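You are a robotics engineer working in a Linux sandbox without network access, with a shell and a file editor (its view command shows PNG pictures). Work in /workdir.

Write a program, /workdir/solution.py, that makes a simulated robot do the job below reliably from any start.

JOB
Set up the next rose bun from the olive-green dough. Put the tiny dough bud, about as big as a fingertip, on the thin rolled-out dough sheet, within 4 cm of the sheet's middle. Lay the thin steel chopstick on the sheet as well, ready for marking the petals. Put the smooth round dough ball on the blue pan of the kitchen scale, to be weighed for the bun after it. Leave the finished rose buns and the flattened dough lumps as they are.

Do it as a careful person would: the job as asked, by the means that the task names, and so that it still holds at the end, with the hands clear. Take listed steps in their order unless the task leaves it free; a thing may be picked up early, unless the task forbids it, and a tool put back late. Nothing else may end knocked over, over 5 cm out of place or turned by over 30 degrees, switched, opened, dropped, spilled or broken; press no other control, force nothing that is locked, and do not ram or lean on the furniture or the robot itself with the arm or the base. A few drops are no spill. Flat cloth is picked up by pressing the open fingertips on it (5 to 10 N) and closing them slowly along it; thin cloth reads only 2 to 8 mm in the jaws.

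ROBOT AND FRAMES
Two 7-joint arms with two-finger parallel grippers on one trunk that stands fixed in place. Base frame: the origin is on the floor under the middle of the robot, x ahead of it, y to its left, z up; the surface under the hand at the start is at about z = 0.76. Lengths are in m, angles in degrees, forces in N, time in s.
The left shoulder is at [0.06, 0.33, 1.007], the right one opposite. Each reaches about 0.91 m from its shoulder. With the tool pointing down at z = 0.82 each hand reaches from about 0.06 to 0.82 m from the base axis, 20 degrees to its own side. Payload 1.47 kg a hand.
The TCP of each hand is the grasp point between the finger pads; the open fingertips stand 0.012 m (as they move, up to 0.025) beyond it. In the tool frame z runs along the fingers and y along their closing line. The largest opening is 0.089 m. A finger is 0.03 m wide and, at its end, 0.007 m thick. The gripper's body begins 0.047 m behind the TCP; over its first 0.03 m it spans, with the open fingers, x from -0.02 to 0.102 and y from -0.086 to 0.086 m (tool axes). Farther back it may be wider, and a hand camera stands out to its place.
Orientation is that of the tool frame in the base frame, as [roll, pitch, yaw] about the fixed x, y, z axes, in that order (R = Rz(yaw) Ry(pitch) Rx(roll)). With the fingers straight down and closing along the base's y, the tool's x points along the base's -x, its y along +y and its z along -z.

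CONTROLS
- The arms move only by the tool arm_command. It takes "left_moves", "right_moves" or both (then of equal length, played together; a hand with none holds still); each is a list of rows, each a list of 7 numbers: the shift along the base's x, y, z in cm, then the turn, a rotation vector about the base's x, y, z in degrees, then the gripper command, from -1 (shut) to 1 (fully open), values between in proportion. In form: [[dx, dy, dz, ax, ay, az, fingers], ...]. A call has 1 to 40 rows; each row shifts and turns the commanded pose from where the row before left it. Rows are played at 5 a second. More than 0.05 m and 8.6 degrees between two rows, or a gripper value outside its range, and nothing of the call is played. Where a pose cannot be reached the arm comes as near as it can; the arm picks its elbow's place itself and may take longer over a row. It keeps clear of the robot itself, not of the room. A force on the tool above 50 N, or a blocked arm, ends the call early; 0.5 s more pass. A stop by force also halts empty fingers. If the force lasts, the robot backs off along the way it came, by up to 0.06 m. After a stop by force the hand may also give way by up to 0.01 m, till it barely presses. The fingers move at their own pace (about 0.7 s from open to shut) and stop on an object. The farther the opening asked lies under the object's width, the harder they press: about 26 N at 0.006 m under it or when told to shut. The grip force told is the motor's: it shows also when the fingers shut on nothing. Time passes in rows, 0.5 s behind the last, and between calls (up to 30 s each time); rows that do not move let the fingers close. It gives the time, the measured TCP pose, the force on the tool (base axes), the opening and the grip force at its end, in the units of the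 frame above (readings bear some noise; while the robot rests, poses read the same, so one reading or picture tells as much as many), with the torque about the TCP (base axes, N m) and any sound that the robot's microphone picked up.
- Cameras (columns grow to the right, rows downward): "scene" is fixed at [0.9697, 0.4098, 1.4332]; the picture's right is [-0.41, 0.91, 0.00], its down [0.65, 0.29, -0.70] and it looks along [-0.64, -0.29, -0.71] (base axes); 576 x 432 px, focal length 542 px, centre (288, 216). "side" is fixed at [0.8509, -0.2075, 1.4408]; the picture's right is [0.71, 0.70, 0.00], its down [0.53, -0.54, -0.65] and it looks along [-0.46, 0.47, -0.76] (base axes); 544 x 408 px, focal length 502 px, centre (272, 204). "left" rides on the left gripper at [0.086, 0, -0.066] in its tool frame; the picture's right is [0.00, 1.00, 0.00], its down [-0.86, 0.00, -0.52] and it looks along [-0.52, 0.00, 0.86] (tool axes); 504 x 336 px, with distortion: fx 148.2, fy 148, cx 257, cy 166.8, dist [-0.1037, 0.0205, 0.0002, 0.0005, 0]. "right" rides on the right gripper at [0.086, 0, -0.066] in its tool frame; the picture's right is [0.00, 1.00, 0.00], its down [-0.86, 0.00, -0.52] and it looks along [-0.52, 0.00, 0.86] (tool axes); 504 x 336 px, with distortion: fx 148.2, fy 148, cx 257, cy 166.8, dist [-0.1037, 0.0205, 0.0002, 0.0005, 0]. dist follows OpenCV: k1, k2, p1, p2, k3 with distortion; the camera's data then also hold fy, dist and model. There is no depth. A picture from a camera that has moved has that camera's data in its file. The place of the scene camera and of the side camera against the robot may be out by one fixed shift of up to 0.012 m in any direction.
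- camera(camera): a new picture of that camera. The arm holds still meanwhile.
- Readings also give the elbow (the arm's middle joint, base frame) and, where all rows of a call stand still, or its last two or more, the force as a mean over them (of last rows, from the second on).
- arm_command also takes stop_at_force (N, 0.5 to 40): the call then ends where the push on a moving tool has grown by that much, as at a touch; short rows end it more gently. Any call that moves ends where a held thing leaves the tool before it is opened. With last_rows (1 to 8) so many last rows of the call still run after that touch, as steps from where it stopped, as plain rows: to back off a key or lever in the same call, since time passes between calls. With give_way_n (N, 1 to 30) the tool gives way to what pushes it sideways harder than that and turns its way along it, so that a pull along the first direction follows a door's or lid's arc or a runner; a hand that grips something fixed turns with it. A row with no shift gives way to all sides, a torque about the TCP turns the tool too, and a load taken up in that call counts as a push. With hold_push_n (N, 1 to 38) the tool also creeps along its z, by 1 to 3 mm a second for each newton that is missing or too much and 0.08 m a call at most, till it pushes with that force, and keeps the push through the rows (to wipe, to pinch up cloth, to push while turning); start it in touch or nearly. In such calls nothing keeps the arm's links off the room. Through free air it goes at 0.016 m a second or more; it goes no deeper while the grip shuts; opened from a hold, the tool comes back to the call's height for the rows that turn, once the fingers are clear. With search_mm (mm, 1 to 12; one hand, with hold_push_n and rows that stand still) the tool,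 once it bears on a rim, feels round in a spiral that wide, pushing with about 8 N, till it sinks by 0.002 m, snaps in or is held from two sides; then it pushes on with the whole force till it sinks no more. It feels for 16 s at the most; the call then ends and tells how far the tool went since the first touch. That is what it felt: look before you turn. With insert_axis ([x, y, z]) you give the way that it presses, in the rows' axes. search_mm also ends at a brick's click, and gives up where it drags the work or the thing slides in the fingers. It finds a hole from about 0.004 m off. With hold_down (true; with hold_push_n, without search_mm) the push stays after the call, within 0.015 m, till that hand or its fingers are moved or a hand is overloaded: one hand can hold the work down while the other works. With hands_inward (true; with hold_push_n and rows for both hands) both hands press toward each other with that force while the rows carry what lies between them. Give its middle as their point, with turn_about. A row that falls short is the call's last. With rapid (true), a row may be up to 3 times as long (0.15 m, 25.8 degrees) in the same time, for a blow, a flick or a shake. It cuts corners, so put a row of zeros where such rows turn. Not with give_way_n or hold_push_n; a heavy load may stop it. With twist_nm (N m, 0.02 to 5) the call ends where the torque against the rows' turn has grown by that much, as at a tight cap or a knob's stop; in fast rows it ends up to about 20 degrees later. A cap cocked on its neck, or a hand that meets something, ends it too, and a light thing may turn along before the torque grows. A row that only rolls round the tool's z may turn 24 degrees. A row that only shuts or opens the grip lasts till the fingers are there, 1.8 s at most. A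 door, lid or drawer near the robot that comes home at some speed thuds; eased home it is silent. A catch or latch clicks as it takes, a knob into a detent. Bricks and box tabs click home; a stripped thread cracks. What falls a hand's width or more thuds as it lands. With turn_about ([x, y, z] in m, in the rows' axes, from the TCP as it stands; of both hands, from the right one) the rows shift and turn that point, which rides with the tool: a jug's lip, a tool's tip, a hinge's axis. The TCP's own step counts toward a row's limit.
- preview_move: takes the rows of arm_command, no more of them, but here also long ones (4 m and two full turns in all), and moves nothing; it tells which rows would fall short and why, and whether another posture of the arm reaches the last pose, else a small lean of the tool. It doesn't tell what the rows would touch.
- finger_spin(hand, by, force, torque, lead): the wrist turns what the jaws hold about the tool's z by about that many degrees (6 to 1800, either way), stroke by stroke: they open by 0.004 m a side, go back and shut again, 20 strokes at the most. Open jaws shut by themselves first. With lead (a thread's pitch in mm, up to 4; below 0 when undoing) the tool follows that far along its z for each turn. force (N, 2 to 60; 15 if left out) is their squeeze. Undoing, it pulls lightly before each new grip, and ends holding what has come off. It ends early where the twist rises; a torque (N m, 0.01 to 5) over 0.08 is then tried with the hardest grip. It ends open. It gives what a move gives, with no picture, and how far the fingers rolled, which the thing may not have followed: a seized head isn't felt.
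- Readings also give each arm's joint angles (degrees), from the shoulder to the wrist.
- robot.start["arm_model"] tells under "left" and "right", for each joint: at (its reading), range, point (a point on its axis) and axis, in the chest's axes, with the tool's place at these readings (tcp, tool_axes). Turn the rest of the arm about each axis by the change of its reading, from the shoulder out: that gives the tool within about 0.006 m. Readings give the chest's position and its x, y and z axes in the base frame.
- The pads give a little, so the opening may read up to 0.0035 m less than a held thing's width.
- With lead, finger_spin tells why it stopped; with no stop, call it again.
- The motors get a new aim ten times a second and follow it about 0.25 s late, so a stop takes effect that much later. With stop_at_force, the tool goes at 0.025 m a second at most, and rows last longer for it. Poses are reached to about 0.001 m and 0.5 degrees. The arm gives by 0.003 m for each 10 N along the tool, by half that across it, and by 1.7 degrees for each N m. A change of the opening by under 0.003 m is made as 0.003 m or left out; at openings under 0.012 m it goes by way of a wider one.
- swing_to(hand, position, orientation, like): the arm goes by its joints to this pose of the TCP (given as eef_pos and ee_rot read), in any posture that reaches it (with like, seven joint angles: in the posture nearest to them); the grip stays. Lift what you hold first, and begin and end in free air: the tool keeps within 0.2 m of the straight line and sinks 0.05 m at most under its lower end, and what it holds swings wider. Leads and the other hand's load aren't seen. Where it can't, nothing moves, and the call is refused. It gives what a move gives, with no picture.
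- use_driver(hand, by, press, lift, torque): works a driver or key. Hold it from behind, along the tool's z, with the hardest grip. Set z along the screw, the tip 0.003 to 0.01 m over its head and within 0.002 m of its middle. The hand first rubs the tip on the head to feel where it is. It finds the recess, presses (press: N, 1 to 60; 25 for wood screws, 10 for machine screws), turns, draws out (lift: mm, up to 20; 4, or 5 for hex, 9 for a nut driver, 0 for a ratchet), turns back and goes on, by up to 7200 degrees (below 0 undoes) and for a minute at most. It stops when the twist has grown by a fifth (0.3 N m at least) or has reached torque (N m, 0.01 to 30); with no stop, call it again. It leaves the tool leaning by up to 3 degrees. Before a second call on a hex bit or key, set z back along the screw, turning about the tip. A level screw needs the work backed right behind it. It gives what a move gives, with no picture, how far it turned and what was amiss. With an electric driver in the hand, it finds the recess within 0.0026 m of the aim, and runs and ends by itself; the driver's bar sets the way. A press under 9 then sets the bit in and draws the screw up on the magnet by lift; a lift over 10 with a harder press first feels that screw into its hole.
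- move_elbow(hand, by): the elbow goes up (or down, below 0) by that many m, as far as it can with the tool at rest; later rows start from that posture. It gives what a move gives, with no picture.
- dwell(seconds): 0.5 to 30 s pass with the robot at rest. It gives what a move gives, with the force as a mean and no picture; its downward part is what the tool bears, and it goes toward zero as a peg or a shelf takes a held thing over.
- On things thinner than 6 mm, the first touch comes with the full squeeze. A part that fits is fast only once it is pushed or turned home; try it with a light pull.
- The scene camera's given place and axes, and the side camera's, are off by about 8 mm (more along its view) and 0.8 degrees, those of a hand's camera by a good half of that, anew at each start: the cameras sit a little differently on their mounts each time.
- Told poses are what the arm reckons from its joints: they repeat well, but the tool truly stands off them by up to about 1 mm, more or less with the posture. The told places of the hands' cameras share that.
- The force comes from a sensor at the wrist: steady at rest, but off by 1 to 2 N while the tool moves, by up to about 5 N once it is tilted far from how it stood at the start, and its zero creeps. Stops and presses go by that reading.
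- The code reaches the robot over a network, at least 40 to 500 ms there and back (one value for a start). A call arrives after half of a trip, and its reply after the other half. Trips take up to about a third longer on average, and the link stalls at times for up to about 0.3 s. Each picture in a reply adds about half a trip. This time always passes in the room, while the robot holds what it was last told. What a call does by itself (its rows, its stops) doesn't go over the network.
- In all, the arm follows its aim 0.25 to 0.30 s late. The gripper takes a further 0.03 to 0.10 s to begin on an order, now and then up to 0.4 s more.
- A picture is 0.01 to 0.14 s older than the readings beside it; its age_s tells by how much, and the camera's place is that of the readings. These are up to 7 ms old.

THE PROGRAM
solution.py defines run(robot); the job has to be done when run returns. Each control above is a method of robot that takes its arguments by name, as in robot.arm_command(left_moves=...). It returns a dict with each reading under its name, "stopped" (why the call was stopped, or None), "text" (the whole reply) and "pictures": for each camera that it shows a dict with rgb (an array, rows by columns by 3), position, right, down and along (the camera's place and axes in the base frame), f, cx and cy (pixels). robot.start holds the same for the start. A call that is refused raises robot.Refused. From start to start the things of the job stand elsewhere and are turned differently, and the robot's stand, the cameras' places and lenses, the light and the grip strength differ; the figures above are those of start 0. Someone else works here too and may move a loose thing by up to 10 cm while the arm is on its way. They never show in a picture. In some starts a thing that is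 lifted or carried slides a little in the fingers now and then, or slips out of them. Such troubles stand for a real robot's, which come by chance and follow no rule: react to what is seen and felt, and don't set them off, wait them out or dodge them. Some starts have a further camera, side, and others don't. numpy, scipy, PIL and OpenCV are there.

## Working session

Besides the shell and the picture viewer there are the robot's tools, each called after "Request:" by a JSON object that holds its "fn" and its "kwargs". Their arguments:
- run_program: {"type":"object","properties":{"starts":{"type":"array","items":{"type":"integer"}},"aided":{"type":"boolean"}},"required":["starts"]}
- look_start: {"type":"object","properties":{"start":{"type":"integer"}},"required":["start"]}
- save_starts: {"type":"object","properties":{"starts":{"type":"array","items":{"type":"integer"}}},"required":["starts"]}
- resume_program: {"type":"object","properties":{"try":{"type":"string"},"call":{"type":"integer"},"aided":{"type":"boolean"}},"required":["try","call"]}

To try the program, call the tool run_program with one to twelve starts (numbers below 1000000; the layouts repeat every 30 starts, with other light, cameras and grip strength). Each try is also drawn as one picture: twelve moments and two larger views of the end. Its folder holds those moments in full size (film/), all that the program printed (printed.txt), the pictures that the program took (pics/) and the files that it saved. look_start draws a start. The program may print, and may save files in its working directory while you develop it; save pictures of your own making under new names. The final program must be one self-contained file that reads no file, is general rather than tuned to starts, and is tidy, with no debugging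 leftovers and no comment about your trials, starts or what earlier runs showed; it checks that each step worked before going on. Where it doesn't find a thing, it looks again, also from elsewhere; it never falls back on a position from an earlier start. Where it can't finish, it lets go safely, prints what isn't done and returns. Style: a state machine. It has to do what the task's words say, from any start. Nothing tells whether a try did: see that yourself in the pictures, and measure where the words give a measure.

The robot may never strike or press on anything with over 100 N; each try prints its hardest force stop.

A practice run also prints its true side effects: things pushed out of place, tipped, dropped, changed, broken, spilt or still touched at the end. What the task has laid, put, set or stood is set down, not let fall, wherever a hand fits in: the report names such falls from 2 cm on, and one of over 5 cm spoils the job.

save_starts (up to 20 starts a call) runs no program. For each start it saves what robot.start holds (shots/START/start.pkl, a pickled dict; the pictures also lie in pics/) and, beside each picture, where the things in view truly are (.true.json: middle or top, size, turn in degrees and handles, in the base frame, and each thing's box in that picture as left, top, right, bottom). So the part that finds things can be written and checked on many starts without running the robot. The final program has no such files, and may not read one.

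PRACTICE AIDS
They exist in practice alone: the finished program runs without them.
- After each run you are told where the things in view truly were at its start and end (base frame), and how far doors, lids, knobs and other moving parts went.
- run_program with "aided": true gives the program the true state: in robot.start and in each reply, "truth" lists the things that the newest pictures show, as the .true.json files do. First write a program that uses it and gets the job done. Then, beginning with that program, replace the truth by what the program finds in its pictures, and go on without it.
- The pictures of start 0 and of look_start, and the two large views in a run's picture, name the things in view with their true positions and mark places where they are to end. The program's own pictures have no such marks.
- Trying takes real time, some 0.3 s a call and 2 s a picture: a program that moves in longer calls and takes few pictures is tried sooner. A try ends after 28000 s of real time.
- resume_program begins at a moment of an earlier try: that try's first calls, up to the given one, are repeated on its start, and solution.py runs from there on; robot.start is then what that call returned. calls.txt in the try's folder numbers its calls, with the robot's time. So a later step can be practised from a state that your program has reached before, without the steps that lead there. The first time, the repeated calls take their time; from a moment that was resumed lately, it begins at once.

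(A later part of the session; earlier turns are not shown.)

View /workdir/dev/scene0.png

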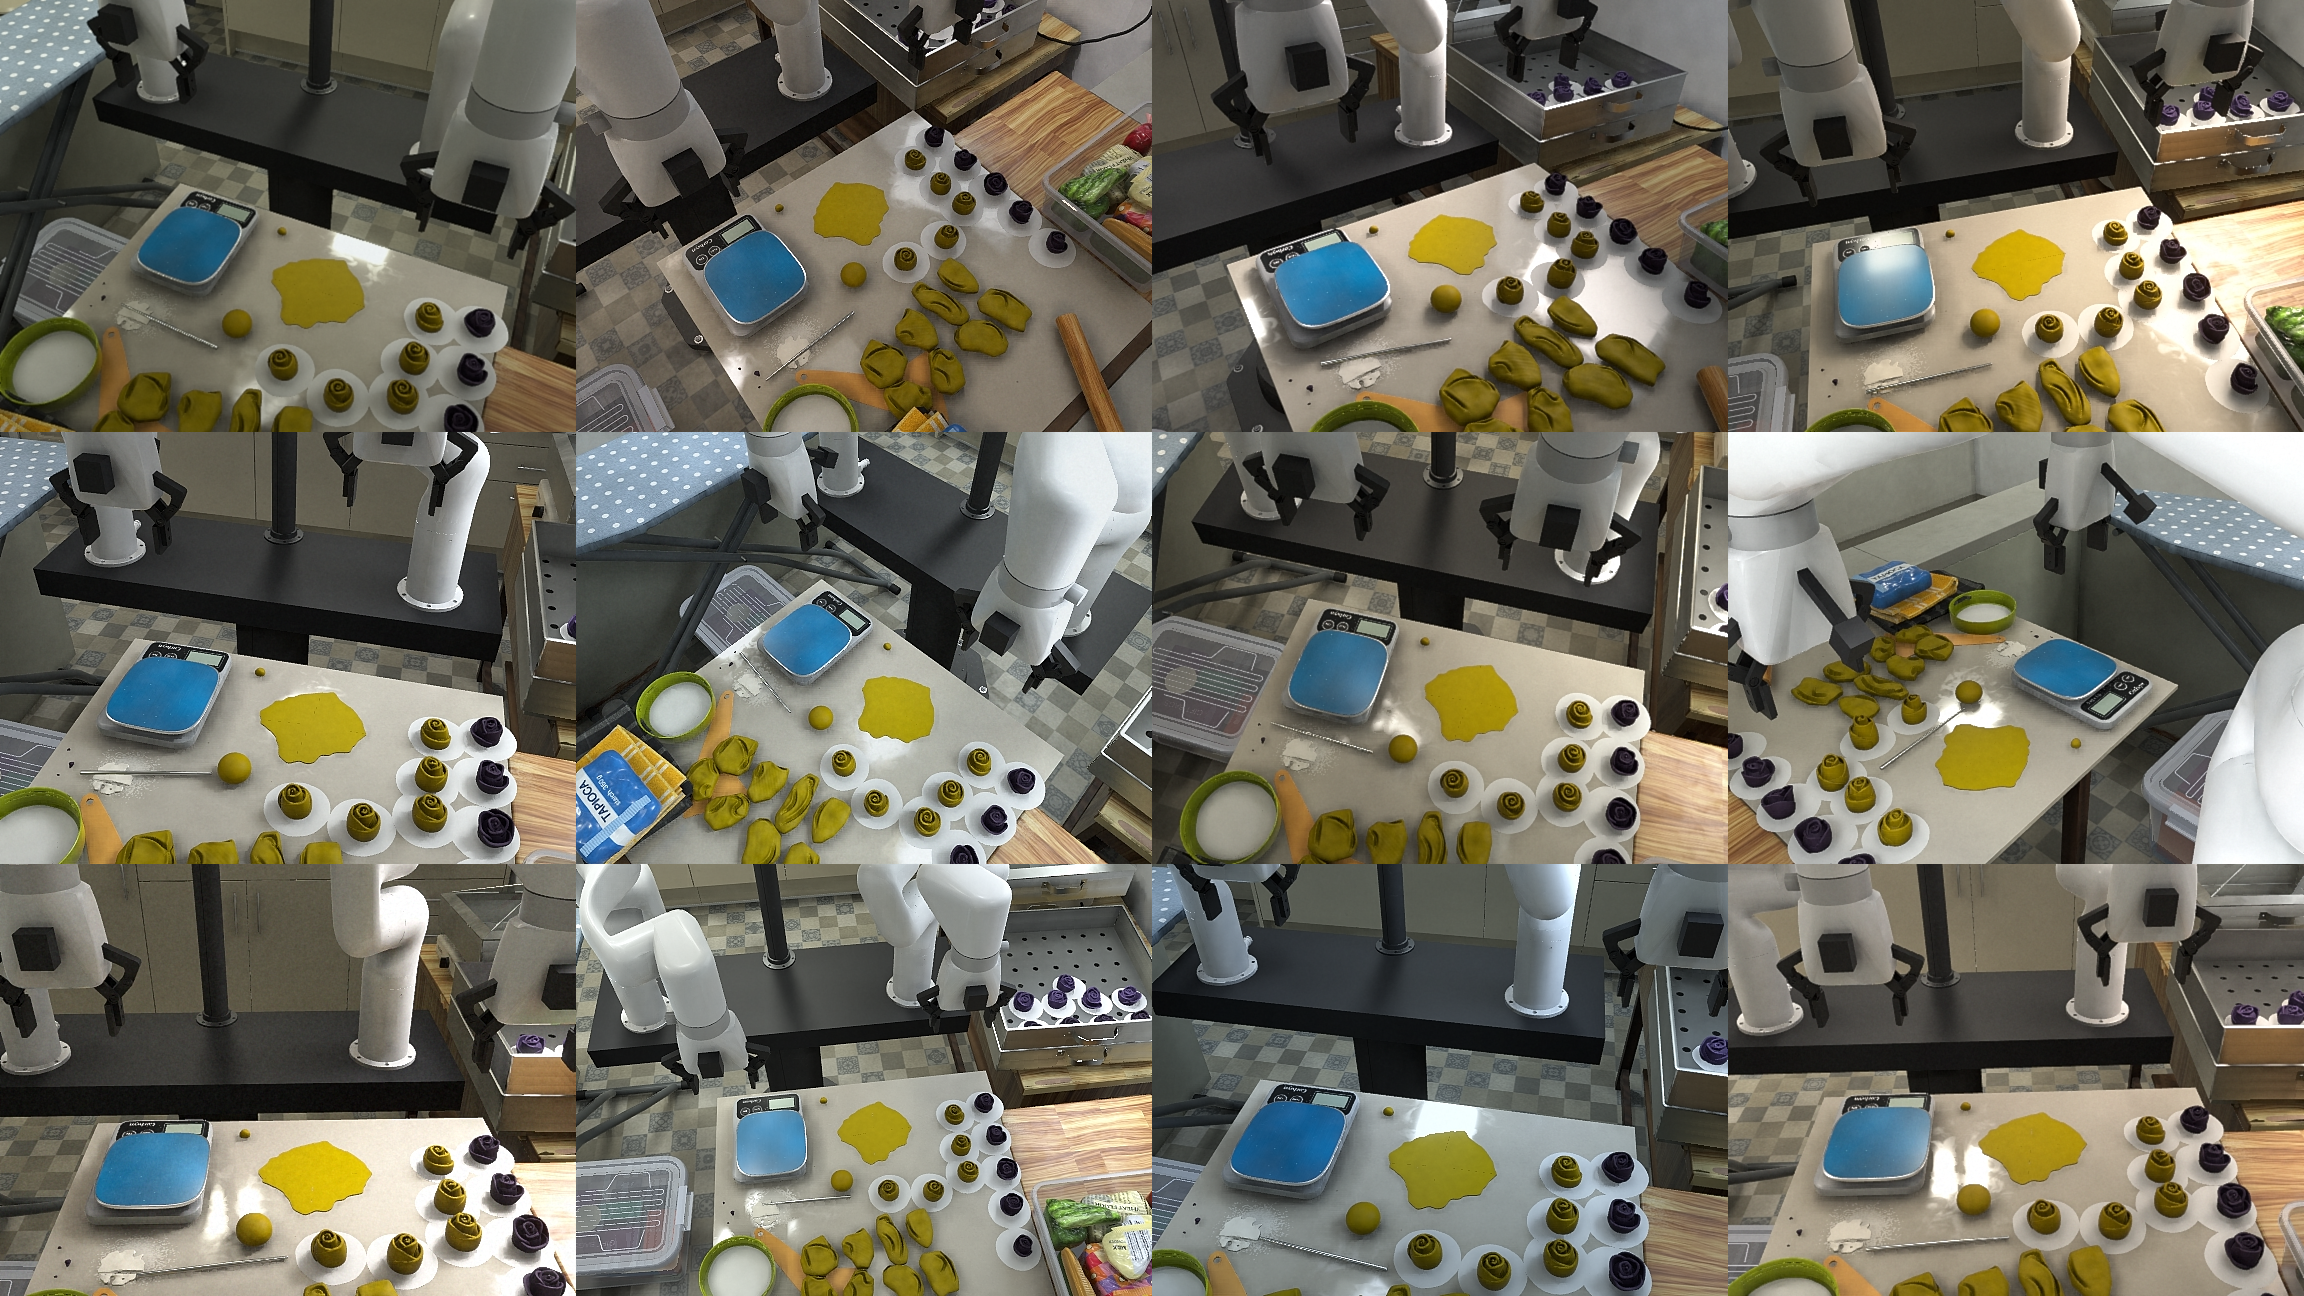

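View /workdir/dev/scene12.png

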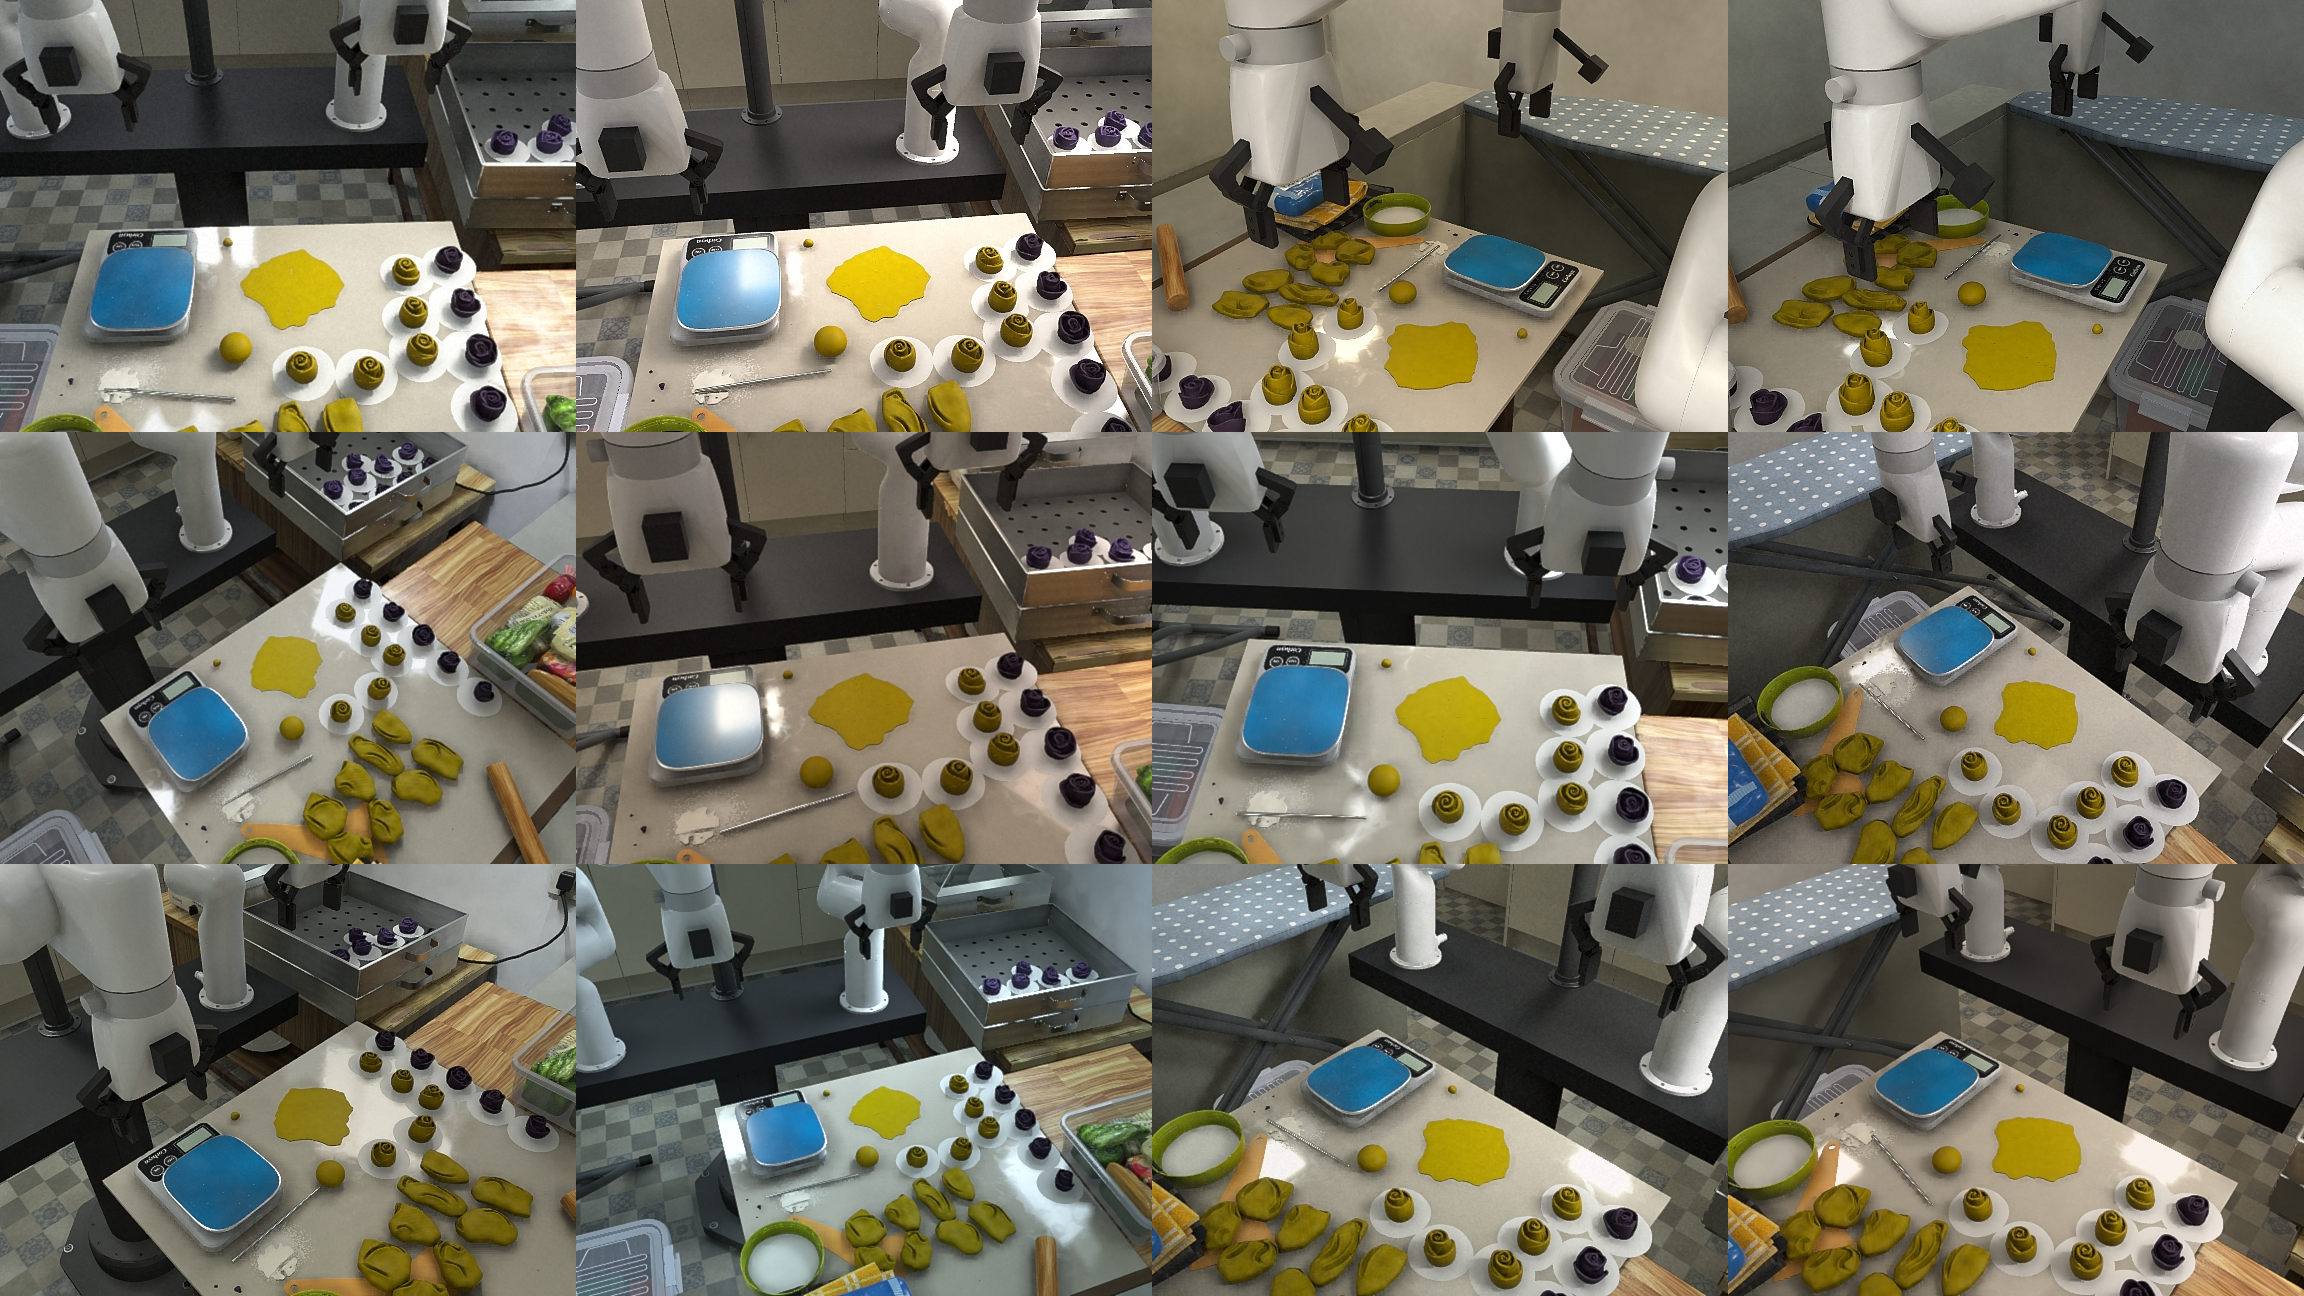

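```bash
cd /workdir; cat > dev/m2.py <<'E'
import pickle, json, glob, numpy as np
from PIL import Image
W=Image.new('RGB',(504*4,336*3))
for i in range(12):
    d=pickle.load(open(f'shots/{i}/start.pkl','rb'))
    W.paste(Image.fromarray(d['pictures']['right']['rgb']),(504*(i%4),336*(i//4)))
W.save(f'dev/right.png')
for s in range(40):
    d=pickle.load(open(f'shots/{s}/start.pkl','rb'))
    print(s,[(c,p['rgb'].shape[:2],p['f'],np.round(p['position'],2).tolist()) for c,p in d['pictures'].items() if c in('scene','side')], d['pictures']['left']['f'],d['pictures']['left']['rgb'].shape, d['pictures']['left']['dist'][:2])
T=json.load(open('shots/3/pics/000_scene.true.json'))
for f in glob.glob('shots/[3]/pics/*.true.json')+glob.glob('shots/17/pics/*.true.json'):
  for t in json.load(open(f))['things']:
    if t['name'] not in('fresh rose bun','paper liner'): print(t)
E
python3 dev/m2.py
```

```text
0 [('scene', (432, 576), 542.4, [0.97, 0.41, 1.43]), ('side', (408, 544), 501.9, [0.85, -0.21, 1.44])] 148.2 (336, 504, 3) [-0.1037  0.0205]
1 [('scene', (432, 576), 496.4, [0.85, -0.12, 1.51]), ('side', (408, 544), 560.5, [1.27, 0.38, 1.59])] 148.2 (336, 504, 3) [-0.1037  0.0205]
2 [('scene', (432, 576), 538.0, [0.99, -0.18, 1.32]), ('side', (408, 544), 483.7, [0.84, 0.5, 1.43])] 148.2 (336, 504, 3) [-0.1037  0.0205]
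3 [('scene', (432, 576), 541.2, [0.99, 0.04, 1.41]), ('side', (408, 544), 529.7, [0.73, 0.65, 1.41])] 148.2 (336, 504, 3) [-0.1037  0.0205]
4 [('scene', (432, 576), 593.5, [1.06, 0.27, 1.36]), ('side', (408, 544), 560.5, [0.65, -0.75, 1.59])] 148.2 (336, 504, 3) [-0.1037  0.0205]
5 [('scene', (432, 576), 476.2, [0.83, 0.47, 1.53]), ('side', (408, 544), 516.4, [1.01, -0.14, 1.36])] 148.2 (336, 504, 3) [-0.1037  0.0205]
6 [('scene', (432, 576), 557.6, [0.84, 0.24, 1.55]), ('side', (408, 544), 560.5, [0.8, -0.41, 1.84])] 148.2 (336, 504, 3) [-0.1037  0.0205]
7 [('scene', (432, 576), 593.5, [0.03, 0.62, 1.34]), ('side', (408, 544), 523.3, [1.02, -0.12, 1.33])] 148.2 (336, 504, 3) [-0.1037  0.0205]
8 [('scene', (432, 576), 593.5, [1.06, 0.14, 1.29]), ('side', (408, 544), 509.0, [0.38, -0.51, 1.29])] 148.2 (336, 504, 3) [-0.1037  0.0205]
9 [('scene', (432, 576), 593.5, [1.13, 0.08, 1.81]), ('side', (408, 544), 560.5, [-0.21, 0.86, 1.46])] 148.2 (336, 504, 3) [-0.1037  0.0205]
10 [('scene', (432, 576), 590.9, [1.06, 0.34, 1.4]), ('side', (408, 544), 463.6, [0.83, -0.26, 1.4])] 148.2 (336, 504, 3) [-0.1037  0.0205]
11 [('scene', (432, 576), 593.5, [1.1, 0.15, 1.33]), ('side', (408, 544), 534.0, [0.72, -0.48, 1.32])] 148.2 (336, 504, 3) [-0.1037  0.0205]
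12 [('scene', (432, 576), 577.4, [1.08, 0.16, 1.43]), ('side', (408, 544), 560.5, [0.89, -0.68, 1.6])] 148.2 (336, 504, 3) [-0.1037  0.0205]
13 [('scene', (432, 576), 587.0, [1.01, 0.09, 1.38]), ('side', (408, 544), 560.5, [1.07, 0.72, 1.59])] 148.2 (336, 504, 3) [-0.1037  0.0205]
14 [('scene', (432, 576), 593.5, [0.11, 0.7, 1.32]), ('side', (408, 544), 545.4, [1.08, -0.04, 1.31])] 148.2 (336, 504, 3) [-0.1037  0.0205]
15 [('scene', (432, 576), 593.5, [0.13, 0.74, 1.3]), ('side', (408, 544), 560.5, [1.02, 0.4, 1.3])] 148.2 (336, 504, 3) [-0.1037  0.0205]
16 [('scene', (432, 576), 476.9, [0.85, -0.07, 1.53]), ('side', (408, 544), 560.5, [1.0, 0.58, 1.81])] 148.2 (336, 504, 3) [-0.1037  0.0205]
17 [('scene', (432, 576), 581.0, [1.02, 0.07, 1.37]), ('side', (408, 544), 540.5, [0.69, 0.68, 1.37])] 148.2 (336, 504, 3) [-0.1037  0.0205]
18 [('scene', (432, 576), 593.5, [0.89, 0.19, 1.51]), ('side', (408, 544), 560.5, [1.08, -0.4, 1.64])] 148.2 (336, 504, 3) [-0.1037  0.0205]
19 [('scene', (432, 576), 509.3, [0.8, 0.52, 1.46]), ('side', (408, 544), 478.3, [0.91, -0.09, 1.46])] 148.2 (336, 504, 3) [-0.1037  0.0205]
20 [('scene', (432, 576), 521.7, [0.9, -0.29, 1.39]), ('side', (408, 544), 518.3, [0.99, 0.38, 1.41])] 148.2 (336, 504, 3) [-0.1037  0.0205]
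21 [('scene', (432, 576), 593.5, [1.29, -0.08, 1.63]), ('side', (408, 544), 462.8, [0.83, 0.64, 1.41])] 148.2 (336, 504, 3) [-0.1037  0.0205]
22 [('scene', (432, 576), 545.0, [0.92, 0.54, 1.37]), ('side', (408, 544), 560.5, [1.04, -0.57, 1.57])] 148.2 (336, 504, 3) [-0.1037  0.0205]
23 [('scene', (432, 576), 543.7, [1.0, 0.5, 1.38]), ('side', (408, 544), 522.9, [0.87, -0.37, 1.38])] 148.2 (336, 504, 3) [-0.1037  0.0205]
24 [('scene', (432, 576), 476.1, [0.82, 0.46, 1.54]), ('side', (408, 544), 560.5, [1.36, 0.14, 1.64])] 148.2 (336, 504, 3) [-0.1037  0.0205]
25 [('scene', (432, 576), 527.8, [0.92, -0.22, 1.38]), ('side', (408, 544), 560.5, [1.15, 0.63, 1.59])] 148.2 (336, 504, 3) [-0.1037  0.0205]
26 [('scene', (432, 576), 544.4, [0.9, -0.29, 1.42]), ('side', (408, 544), 560.5, [1.09, 0.36, 1.35])] 148.2 (336, 504, 3) [-0.1037  0.0205]
27 [('scene', (432, 576), 529.7, [0.84, -0.09, 1.51]), ('side', (408, 544), 560.5, [1.01, 0.56, 1.78])] 148.2 (336, 504, 3) [-0.1037  0.0205]
28 [('scene', (432, 576), 558.1, [1.0, 0.42, 1.37]), ('side', (408, 544), 560.5, [1.31, -0.14, 1.57])] 148.2 (336, 504, 3) [-0.1037  0.0205]
29 [('scene', (432, 576), 554.6, [0.85, 0.13, 1.53]), ('side', (408, 544), 560.5, [0.73, 0.77, 1.81])] 148.2 (336, 504, 3) [-0.1037  0.0205]
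30 [('scene', (432, 576), 593.5, [0.55, 0.83, 1.32]), ('side', (408, 544), 488.1, [0.92, -0.12, 1.46])] 148.2 (336, 504, 3) [-0.1037  0.0205]
31 [('scene', (432, 576), 474.5, [0.79, 0.36, 1.55]), ('side', (408, 544), 560.5, [1.06, -0.37, 1.69])] 148.2 (336, 504, 3) [-0.1037  0.0205]
32 [('scene', (432, 576), 532.5, [0.9, 0.05, 1.5]), ('side', (408, 544), 560.5, [0.75, 0.72, 1.8])] 148.2 (336, 504, 3) [-0.1037  0.0205]
33 [('scene', (432, 576), 542.1, [0.98, 0.06, 1.42]), ('side', (408, 544), 560.5, [0.92, -0.54, 1.65])] 148.2 (336, 504, 3) [-0.1037  0.0205]
34 [('scene', (432, 576), 593.5, [0.89, 0.64, 1.3]), ('side', (408, 544), 455.5, [0.74, -0.47, 1.3])] 148.2 (336, 504, 3) [-0.1037  0.0205]
35 [('scene', (432, 576), 593.5, [1.0, 0.3, 1.45]), ('side', (408, 544), 488.7, [0.8, -0.3, 1.44])] 148.2 (336, 504, 3) [-0.1037  0.0205]
36 [('scene', (432, 576), 529.6, [0.84, -0.12, 1.51]), ('side', (408, 544), 530.4, [0.9, 0.54, 1.34])] 148.2 (336, 504, 3) [-0.1037  0.0205]
37 [('scene', (432, 576), 556.6, [0.88, 0.28, 1.53]), ('side', (408, 544), 560.5, [0.88, 0.88, 1.66])] 148.2 (336, 504, 3) [-0.1037  0.0205]
38 [('scene', (432, 576), 537.4, [0.87, 0.34, 1.48]), ('side', (408, 544), 478.6, [0.6, -0.4, 1.37])] 148.2 (336, 504, 3) [-0.1037  0.0205]
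39 [('scene', (432, 576), 509.5, [0.91, 0.42, 1.47]), ('side', (408, 544), 525.7, [0.56, -0.52, 1.34])] 148.2 (336, 504, 3) [-0.1037  0.0205]
{'name': 'dough bud', 'centre': [0.34, 0.08, 0.765], 'corners': [[0.346, 0.082, 0.766], [0.34, 0.088, 0.766], [0.333, 0.077, 0.766], [0.344, 0.074, 0.762]], 'top_z': 0.772, 'box': [319, 213, 328, 222]}
{'name': 'dough sheet', 'centre': [0.431, 0.178, 0.761], 'corners': [[0.506, 0.163, 0.761], [0.43, 0.258, 0.761], [0.355, 0.197, 0.761], [0.421, 0.102, 0.761]], 'top_z': 0.761, 'own_corners': [[0.382, 0.229, 0.761], [0.394, 0.119, 0.761], [0.499, 0.152, 0.761], [0.467, 0.241, 0.761]], 'lies_open': 1.0, 'box': [260, 241, 353, 311]}
{'name': 'steel chopstick', 'centre': [0.603, 0.011, 0.763], 'size': [0.171, 0.006, 0.006], 'yaw': 90.0, 'tilt': 6, 'foot_top_z': [0.76, 0.766], 'box': [155, 209, 189, 275]}
{'name': 'dough ball', 'centre': [0.54, 0.1, 0.774], 'corners': [[0.561, 0.095, 0.774], [0.544, 0.121, 0.774], [0.519, 0.104, 0.774], [0.536, 0.079, 0.774]], 'top_z': 0.79, 'box': [211, 247, 238, 272]}
{'name': "scale's pan", 'top': [0.447, -0.033, 0.795], 'size': [0.124, 0.132], 'yaw': -89.0}
{'name': 'kitchen scale', 'centre': [0.42, -0.037, 0.777], 'size': [0.15, 0.202, 0.035], 'yaw': -90.0, 'tilt': 0, 'foot_top_z': [0.76, 0.795], 'box': [194, 153, 317, 229]}
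{'name': "scale's TARE key", 'centre': [0.357, -0.061, 0.781], 'handles': [[0.357, -0.061, 0.783]], 'moves': 'slides', 'axis': [0.0, 0.0, -1.0], 'now': -0.0, 'shut_open': [0.0, 0.002], 'box': [275, 166, 283, 172]}
{'name': "scale's ON key", 'centre': [0.359, -0.086, 0.781], 'handles': [[0.359, -0.086, 0.783]], 'moves': 'slides', 'axis': [0.0, 0.0, -1.0], 'now': -0.0, 'shut_open': [0.0, 0.002], 'box': [269, 159, 277, 165]}
{'name': 'dough crumb', 'centre': [0.577, -0.114, 0.762], 'size': [0.009, 0.011, 0.005], 'yaw': -90.0, 'tilt': 8, 'foot_top_z': [0.759, 0.765]}
{'name': 'dough bud', 'centre': [0.34, 0.08, 0.765], 'corners': [[0.346, 0.082, 0.766], [0.34, 0.088, 0.766], [0.333, 0.077, 0.766], [0.344, 0.074, 0.762]], 'top_z': 0.772, 'box': [217, 230, 227, 238]}
{'name': 'dough sheet', 'centre': [0.431, 0.178, 0.761], 'corners': [[0.506, 0.163, 0.761], [0.43, 0.258, 0.761], [0.355, 0.197, 0.761], [0.421, 0.102, 0.761]], 'top_z': 0.761, 'own_corners': [[0.382, 0.229, 0.761], [0.394, 0.119, 0.761], [0.499, 0.152, 0.761], [0.467, 0.241, 0.761]], 'lies_open': 1.0, 'box': [244, 229, 337, 301]}
{'name': 'steel chopstick', 'centre': [0.603, 0.011, 0.763], 'size': [0.171, 0.006, 0.006], 'yaw': 90.0, 'tilt': 6, 'foot_top_z': [0.76, 0.766], 'box': [138, 363, 264, 394]}
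{'name': 'dough ball', 'centre': [0.54, 0.1, 0.774], 'corners': [[0.561, 0.095, 0.774], [0.544, 0.121, 0.774], [0.519, 0.104, 0.774], [0.536, 0.079, 0.774]], 'top_z': 0.79, 'box': [242, 308, 272, 338]}
{'name': "scale's pan", 'top': [0.447, -0.033, 0.795], 'size': [0.124, 0.132], 'yaw': -89.0}
{'name': 'kitchen scale', 'centre': [0.42, -0.037, 0.777], 'size': [0.15, 0.202, 0.035], 'yaw': -90.0, 'tilt': 0, 'foot_top_z': [0.76, 0.795], 'box': [105, 227, 207, 343]}
{'name': "scale's TARE key", 'centre': [0.357, -0.061, 0.781], 'handles': [[0.357, -0.061, 0.783]], 'moves': 'slides', 'axis': [0.0, 0.0, -1.0], 'now': -0.0, 'shut_open': [0.0, 0.002], 'box': [132, 245, 142, 252]}
{'name': "scale's ON key", 'centre': [0.359, -0.086, 0.781], 'handles': [[0.359, -0.086, 0.783]], 'moves': 'slides', 'axis': [0.0, 0.0, -1.0], 'now': -0.0, 'shut_open': [0.0, 0.002], 'box': [116, 249, 126, 257]}
{'name': 'dough crumb', 'centre': [0.577, -0.114, 0.762], 'size': [0.009, 0.011, 0.005], 'yaw': -90.0, 'tilt': 8, 'foot_top_z': [0.759, 0.765], 'box': [104, 379, 110, 386]}
{'name': 'dough bud', 'centre': [0.34, 0.08, 0.765], 'corners': [[0.346, 0.082, 0.766], [0.34, 0.088, 0.766], [0.333, 0.077, 0.766], [0.344, 0.074, 0.762]], 'top_z': 0.772, 'box': [320, 56, 330, 66]}
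{'name': 'dough sheet', 'centre': [0.431, 0.178, 0.761], 'corners': [[0.506, 0.163, 0.761], [0.43, 0.258, 0.761], [0.355, 0.197, 0.761], [0.421, 0.102, 0.761]], 'top_z': 0.761, 'own_corners': [[0.382, 0.229, 0.761], [0.394, 0.119, 0.761], [0.499, 0.152, 0.761], [0.467, 0.241, 0.761]], 'lies_open': 1.0, 'box': [325, 71, 399, 149]}
{'name': 'steel chopstick', 'centre': [0.603, 0.011, 0.763], 'size': [0.171, 0.006, 0.006], 'yaw': 90.0, 'tilt': 6, 'foot_top_z': [0.76, 0.766], 'box': [243, 182, 310, 184]}
{'name': 'dough ball', 'centre': [0.54, 0.1, 0.774], 'corners': [[0.561, 0.095, 0.774], [0.544, 0.121, 0.774], [0.519, 0.104, 0.774], [0.536, 0.079, 0.774]], 'top_z': 0.79, 'box': [308, 153, 328, 172]}
{'name': "scale's pan", 'top': [0.447, -0.033, 0.795], 'size': [0.124, 0.132], 'yaw': -89.0}
{'name': 'kitchen scale', 'centre': [0.42, -0.037, 0.777], 'size': [0.15, 0.202, 0.035], 'yaw': -90.0, 'tilt': 0, 'foot_top_z': [0.76, 0.795], 'box': [210, 45, 303, 161]}
{'name': "scale's TARE key", 'centre': [0.357, -0.061, 0.781], 'handles': [[0.357, -0.061, 0.783]], 'moves': 'slides', 'axis': [0.0, 0.0, -1.0], 'now': -0.0, 'shut_open': [0.0, 0.002], 'box': [239, 65, 249, 76]}
{'name': "scale's ON key", 'centre': [0.359, -0.086, 0.781], 'handles': [[0.359, -0.086, 0.783]], 'moves': 'slides', 'axis': [0.0, 0.0, -1.0], 'now': -0.0, 'shut_open': [0.0, 0.002], 'box': [225, 67, 234, 77]}
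{'name': 'dough crumb', 'centre': [0.577, -0.114, 0.762], 'size': [0.009, 0.011, 0.005], 'yaw': -90.0, 'tilt': 8, 'foot_top_z': [0.759, 0.765]}
{'name': 'dough bud', 'centre': [0.34, 0.08, 0.765], 'corners': [[0.346, 0.082, 0.766], [0.34, 0.088, 0.766], [0.333, 0.077, 0.766], [0.344, 0.074, 0.762]], 'top_z': 0.772, 'box': [96, 59, 107, 69]}
{'name': 'dough sheet', 'centre': [0.431, 0.178, 0.761], 'corners': [[0.506, 0.163, 0.761], [0.43, 0.258, 0.761], [0.355, 0.197, 0.761], [0.421, 0.102, 0.761]], 'top_z': 0.761, 'own_corners': [[0.382, 0.229, 0.761], [0.394, 0.119, 0.761], [0.499, 0.152, 0.761], [0.467, 0.241, 0.761]], 'lies_open': 1.0, 'box': [126, 68, 194, 139]}
{'name': 'steel chopstick', 'centre': [0.603, 0.011, 0.763], 'size': [0.171, 0.006, 0.006], 'yaw': 90.0, 'tilt': 6, 'foot_top_z': [0.76, 0.766], 'box': [100, 169, 151, 172]}
{'name': 'dough ball', 'centre': [0.54, 0.1, 0.774], 'corners': [[0.561, 0.095, 0.774], [0.544, 0.121, 0.774], [0.519, 0.104, 0.774], [0.536, 0.079, 0.774]], 'top_z': 0.79, 'box': [133, 143, 151, 160]}
{'name': "scale's pan", 'top': [0.447, -0.033, 0.795], 'size': [0.124, 0.132], 'yaw': -89.0}
{'name': 'kitchen scale', 'centre': [0.42, -0.037, 0.777], 'size': [0.15, 0.202, 0.035], 'yaw': -90.0, 'tilt': 0, 'foot_top_z': [0.76, 0.795], 'box': [-45, 31, 121, 150]}
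{'name': "scale's TARE key", 'centre': [0.357, -0.061, 0.781], 'handles': [[0.357, -0.061, 0.783]], 'moves': 'slides', 'axis': [0.0, 0.0, -1.0], 'now': -0.0, 'shut_open': [0.0, 0.002], 'box': [13, 64, 31, 76]}
{'name': "scale's ON key", 'centre': [0.359, -0.086, 0.781], 'handles': [[0.359, -0.086, 0.783]], 'moves': 'slides', 'axis': [0.0, 0.0, -1.0], 'now': -0.0, 'shut_open': [0.0, 0.002], 'box': [-6, 63, 15, 76]}
{'name': 'dough crumb', 'centre': [0.577, -0.114, 0.762], 'size': [0.009, 0.011, 0.005], 'yaw': -90.0, 'tilt': 8, 'foot_top_z': [0.759, 0.765]}
{'name': 'dough bud', 'centre': [0.34, 0.08, 0.765], 'corners': [[0.346, 0.082, 0.766], [0.34, 0.088, 0.766], [0.333, 0.077, 0.766], [0.344, 0.074, 0.762]], 'top_z': 0.772, 'box': [324, 222, 333, 231]}
{'name': 'dough sheet', 'centre': [0.431, 0.178, 0.761], 'corners': [[0.506, 0.163, 0.761], [0.43, 0.258, 0.761], [0.355, 0.197, 0.761], [0.421, 0.102, 0.761]], 'top_z': 0.761, 'own_corners': [[0.382, 0.229, 0.761], [0.394, 0.119, 0.761], [0.499, 0.152, 0.761], [0.467, 0.241, 0.761]], 'lies_open': 1.0, 'box': [255, 248, 355, 321]}
{'name': 'steel chopstick', 'centre': [0.586, 0.06, 0.763], 'size': [0.171, 0.006, 0.006], 'yaw': 100.0, 'tilt': 6, 'foot_top_z': [0.76, 0.766], 'box': [163, 227, 211, 293]}
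{'name': 'dough ball', 'centre': [0.54, 0.1, 0.774], 'corners': [[0.561, 0.095, 0.774], [0.544, 0.121, 0.774], [0.519, 0.104, 0.774], [0.536, 0.079, 0.774]], 'top_z': 0.79, 'box': [206, 250, 234, 276]}
{'name': "scale's pan", 'top': [0.447, -0.033, 0.795], 'size': [0.124, 0.132], 'yaw': -89.0}
{'name': 'kitchen scale', 'centre': [0.42, -0.037, 0.777], 'size': [0.15, 0.202, 0.035], 'yaw': -90.0, 'tilt': 0, 'foot_top_z': [0.76, 0.795], 'box': [197, 161, 324, 233]}
{'name': "scale's TARE key", 'centre': [0.357, -0.061, 0.781], 'handles': [[0.357, -0.061, 0.783]], 'moves': 'slides', 'axis': [0.0, 0.0, -1.0], 'now': -0.0, 'shut_open': [0.0, 0.002], 'box': [283, 173, 291, 178]}
{'name': "scale's ON key", 'centre': [0.359, -0.086, 0.781], 'handles': [[0.359, -0.086, 0.783]], 'moves': 'slides', 'axis': [0.0, 0.0, -1.0], 'now': -0.0, 'shut_open': [0.0, 0.002], 'box': [277, 166, 285, 171]}
{'name': 'dough crumb', 'centre': [0.577, -0.114, 0.762], 'size': [0.009, 0.011, 0.005], 'yaw': -90.0, 'tilt': 8, 'foot_top_z': [0.759, 0.765]}
{'name': 'dough piece', 'centre': [0.687, 0.042, 0.769], 'corners': [[0.72, 0.034, 0.771], [0.697, 0.077, 0.769], [0.646, 0.054, 0.768], [0.667, 0.015, 0.771]], 'top_z': 0.782, 'box': [97, 249, 148, 285]}
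{'name': 'dough bud', 'centre': [0.34, 0.08, 0.765], 'corners': [[0.346, 0.082, 0.766], [0.34, 0.088, 0.766], [0.333, 0.077, 0.766], [0.344, 0.074, 0.762]], 'top_z': 0.772, 'box': [206, 238, 217, 247]}
{'name': 'dough sheet', 'centre': [0.431, 0.178, 0.761], 'corners': [[0.506, 0.163, 0.761], [0.43, 0.258, 0.761], [0.355, 0.197, 0.761], [0.421, 0.102, 0.761]], 'top_z': 0.761, 'own_corners': [[0.382, 0.229, 0.761], [0.394, 0.119, 0.761], [0.499, 0.152, 0.761], [0.467, 0.241, 0.761]], 'lies_open': 1.0, 'box': [232, 241, 338, 319]}
{'name': 'steel chopstick', 'centre': [0.586, 0.06, 0.763], 'size': [0.171, 0.006, 0.006], 'yaw': 100.0, 'tilt': 6, 'foot_top_z': [0.76, 0.766], 'box': [143, 358, 279, 403]}
{'name': 'dough ball', 'centre': [0.54, 0.1, 0.774], 'corners': [[0.561, 0.095, 0.774], [0.544, 0.121, 0.774], [0.519, 0.104, 0.774], [0.536, 0.079, 0.774]], 'top_z': 0.79, 'box': [223, 324, 258, 357]}
{'name': "scale's pan", 'top': [0.447, -0.033, 0.795], 'size': [0.124, 0.132], 'yaw': -89.0}
{'name': 'kitchen scale', 'centre': [0.42, -0.037, 0.777], 'size': [0.15, 0.202, 0.035], 'yaw': -90.0, 'tilt': 0, 'foot_top_z': [0.76, 0.795], 'box': [72, 234, 187, 355]}
{'name': "scale's TARE key", 'centre': [0.357, -0.061, 0.781], 'handles': [[0.357, -0.061, 0.783]], 'moves': 'slides', 'axis': [0.0, 0.0, -1.0], 'now': -0.0, 'shut_open': [0.0, 0.002], 'box': [111, 251, 122, 257]}
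{'name': "scale's ON key", 'centre': [0.359, -0.086, 0.781], 'handles': [[0.359, -0.086, 0.783]], 'moves': 'slides', 'axis': [0.0, 0.0, -1.0], 'now': -0.0, 'shut_open': [0.0, 0.002], 'box': [93, 254, 104, 262]}
{'name': 'dough crumb', 'centre': [0.577, -0.114, 0.762], 'size': [0.009, 0.011, 0.005], 'yaw': -90.0, 'tilt': 8, 'foot_top_z': [0.759, 0.765], 'box': [64, 394, 71, 402]}
{'name': 'dough piece', 'centre': [0.687, 0.042, 0.769], 'corners': [[0.72, 0.034, 0.771], [0.697, 0.077, 0.769], [0.646, 0.054, 0.768], [0.667, 0.015, 0.771]], 'top_z': 0.782, 'box': [192, 421, 221, 432]}
{'name': 'dough bud', 'centre': [0.34, 0.08, 0.765], 'corners': [[0.346, 0.082, 0.766], [0.34, 0.088, 0.766], [0.333, 0.077, 0.766], [0.344, 0.074, 0.762]], 'top_z': 0.772, 'box': [304, 36, 313, 46]}
{'name': 'dough sheet', 'centre': [0.431, 0.178, 0.761], 'corners': [[0.506, 0.163, 0.761], [0.43, 0.258, 0.761], [0.355, 0.197, 0.761], [0.421, 0.102, 0.761]], 'top_z': 0.761, 'own_corners': [[0.382, 0.229, 0.761], [0.394, 0.119, 0.761], [0.499, 0.152, 0.761], [0.467, 0.241, 0.761]], 'lies_open': 1.0, 'box': [311, 51, 384, 131]}
{'name': 'steel chopstick', 'centre': [0.586, 0.06, 0.763], 'size': [0.171, 0.006, 0.006], 'yaw': 100.0, 'tilt': 6, 'foot_top_z': [0.76, 0.766], 'box': [252, 154, 320, 166]}
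{'name': 'dough ball', 'centre': [0.54, 0.1, 0.774], 'corners': [[0.561, 0.095, 0.774], [0.544, 0.121, 0.774], [0.519, 0.104, 0.774], [0.536, 0.079, 0.774]], 'top_z': 0.79, 'box': [295, 135, 315, 153]}
{'name': "scale's pan", 'top': [0.447, -0.033, 0.795], 'size': [0.124, 0.132], 'yaw': -89.0}
{'name': 'kitchen scale', 'centre': [0.42, -0.037, 0.777], 'size': [0.15, 0.202, 0.035], 'yaw': -90.0, 'tilt': 0, 'foot_top_z': [0.76, 0.795], 'box': [196, 23, 286, 140]}
{'name': "scale's TARE key", 'centre': [0.357, -0.061, 0.781], 'handles': [[0.357, -0.061, 0.783]], 'moves': 'slides', 'axis': [0.0, 0.0, -1.0], 'now': -0.0, 'shut_open': [0.0, 0.002], 'box': [225, 44, 235, 55]}
{'name': "scale's ON key", 'centre': [0.359, -0.086, 0.781], 'handles': [[0.359, -0.086, 0.783]], 'moves': 'slides', 'axis': [0.0, 0.0, -1.0], 'now': -0.0, 'shut_open': [0.0, 0.002], 'box': [212, 46, 220, 56]}
{'name': 'dough crumb', 'centre': [0.577, -0.114, 0.762], 'size': [0.009, 0.011, 0.005], 'yaw': -90.0, 'tilt': 8, 'foot_top_z': [0.759, 0.765]}
{'name': 'dough piece', 'centre': [0.687, 0.042, 0.769], 'corners': [[0.72, 0.034, 0.771], [0.697, 0.077, 0.769], [0.646, 0.054, 0.768], [0.667, 0.015, 0.771]], 'top_z': 0.782, 'box': [264, 179, 289, 202]}
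{'name': 'dough bud', 'centre': [0.34, 0.08, 0.765], 'corners': [[0.346, 0.082, 0.766], [0.34, 0.088, 0.766], [0.333, 0.077, 0.766], [0.344, 0.074, 0.762]], 'top_z': 0.772, 'box': [157, 90, 165, 97]}
{'name': 'dough sheet', 'centre': [0.431, 0.178, 0.761], 'corners': [[0.506, 0.163, 0.761], [0.43, 0.258, 0.761], [0.355, 0.197, 0.761], [0.421, 0.102, 0.761]], 'top_z': 0.761, 'own_corners': [[0.382, 0.229, 0.761], [0.394, 0.119, 0.761], [0.499, 0.152, 0.761], [0.467, 0.241, 0.761]], 'lies_open': 1.0, 'box': [177, 97, 238, 156]}
{'name': 'steel chopstick', 'centre': [0.586, 0.06, 0.763], 'size': [0.171, 0.006, 0.006], 'yaw': 100.0, 'tilt': 6, 'foot_top_z': [0.76, 0.766], 'box': [155, 174, 204, 183]}
{'name': 'dough ball', 'centre': [0.54, 0.1, 0.774], 'corners': [[0.561, 0.095, 0.774], [0.544, 0.121, 0.774], [0.519, 0.104, 0.774], [0.536, 0.079, 0.774]], 'top_z': 0.79, 'box': [178, 161, 193, 174]}
{'name': "scale's pan", 'top': [0.447, -0.033, 0.795], 'size': [0.124, 0.132], 'yaw': -89.0}
{'name': 'kitchen scale', 'centre': [0.42, -0.037, 0.777], 'size': [0.15, 0.202, 0.035], 'yaw': -90.0, 'tilt': 0, 'foot_top_z': [0.76, 0.795], 'box': [82, 83, 164, 166]}
{'name': "scale's TARE key", 'centre': [0.357, -0.061, 0.781], 'handles': [[0.357, -0.061, 0.783]], 'moves': 'slides', 'axis': [0.0, 0.0, -1.0], 'now': -0.0, 'shut_open': [0.0, 0.002], 'box': [102, 102, 109, 109]}
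{'name': "scale's ON key", 'centre': [0.359, -0.086, 0.781], 'handles': [[0.359, -0.086, 0.783]], 'moves': 'slides', 'axis': [0.0, 0.0, -1.0], 'now': -0.0, 'shut_open': [0.0, 0.002], 'box': [93, 104, 100, 111]}
{'name': 'dough crumb', 'centre': [0.577, -0.114, 0.762], 'size': [0.009, 0.011, 0.005], 'yaw': -90.0, 'tilt': 8, 'foot_top_z': [0.759, 0.765]}
{'name': 'dough piece', 'centre': [0.687, 0.042, 0.769], 'corners': [[0.72, 0.034, 0.771], [0.697, 0.077, 0.769], [0.646, 0.054, 0.768], [0.667, 0.015, 0.771]], 'top_z': 0.782, 'box': [172, 192, 189, 210]}
```

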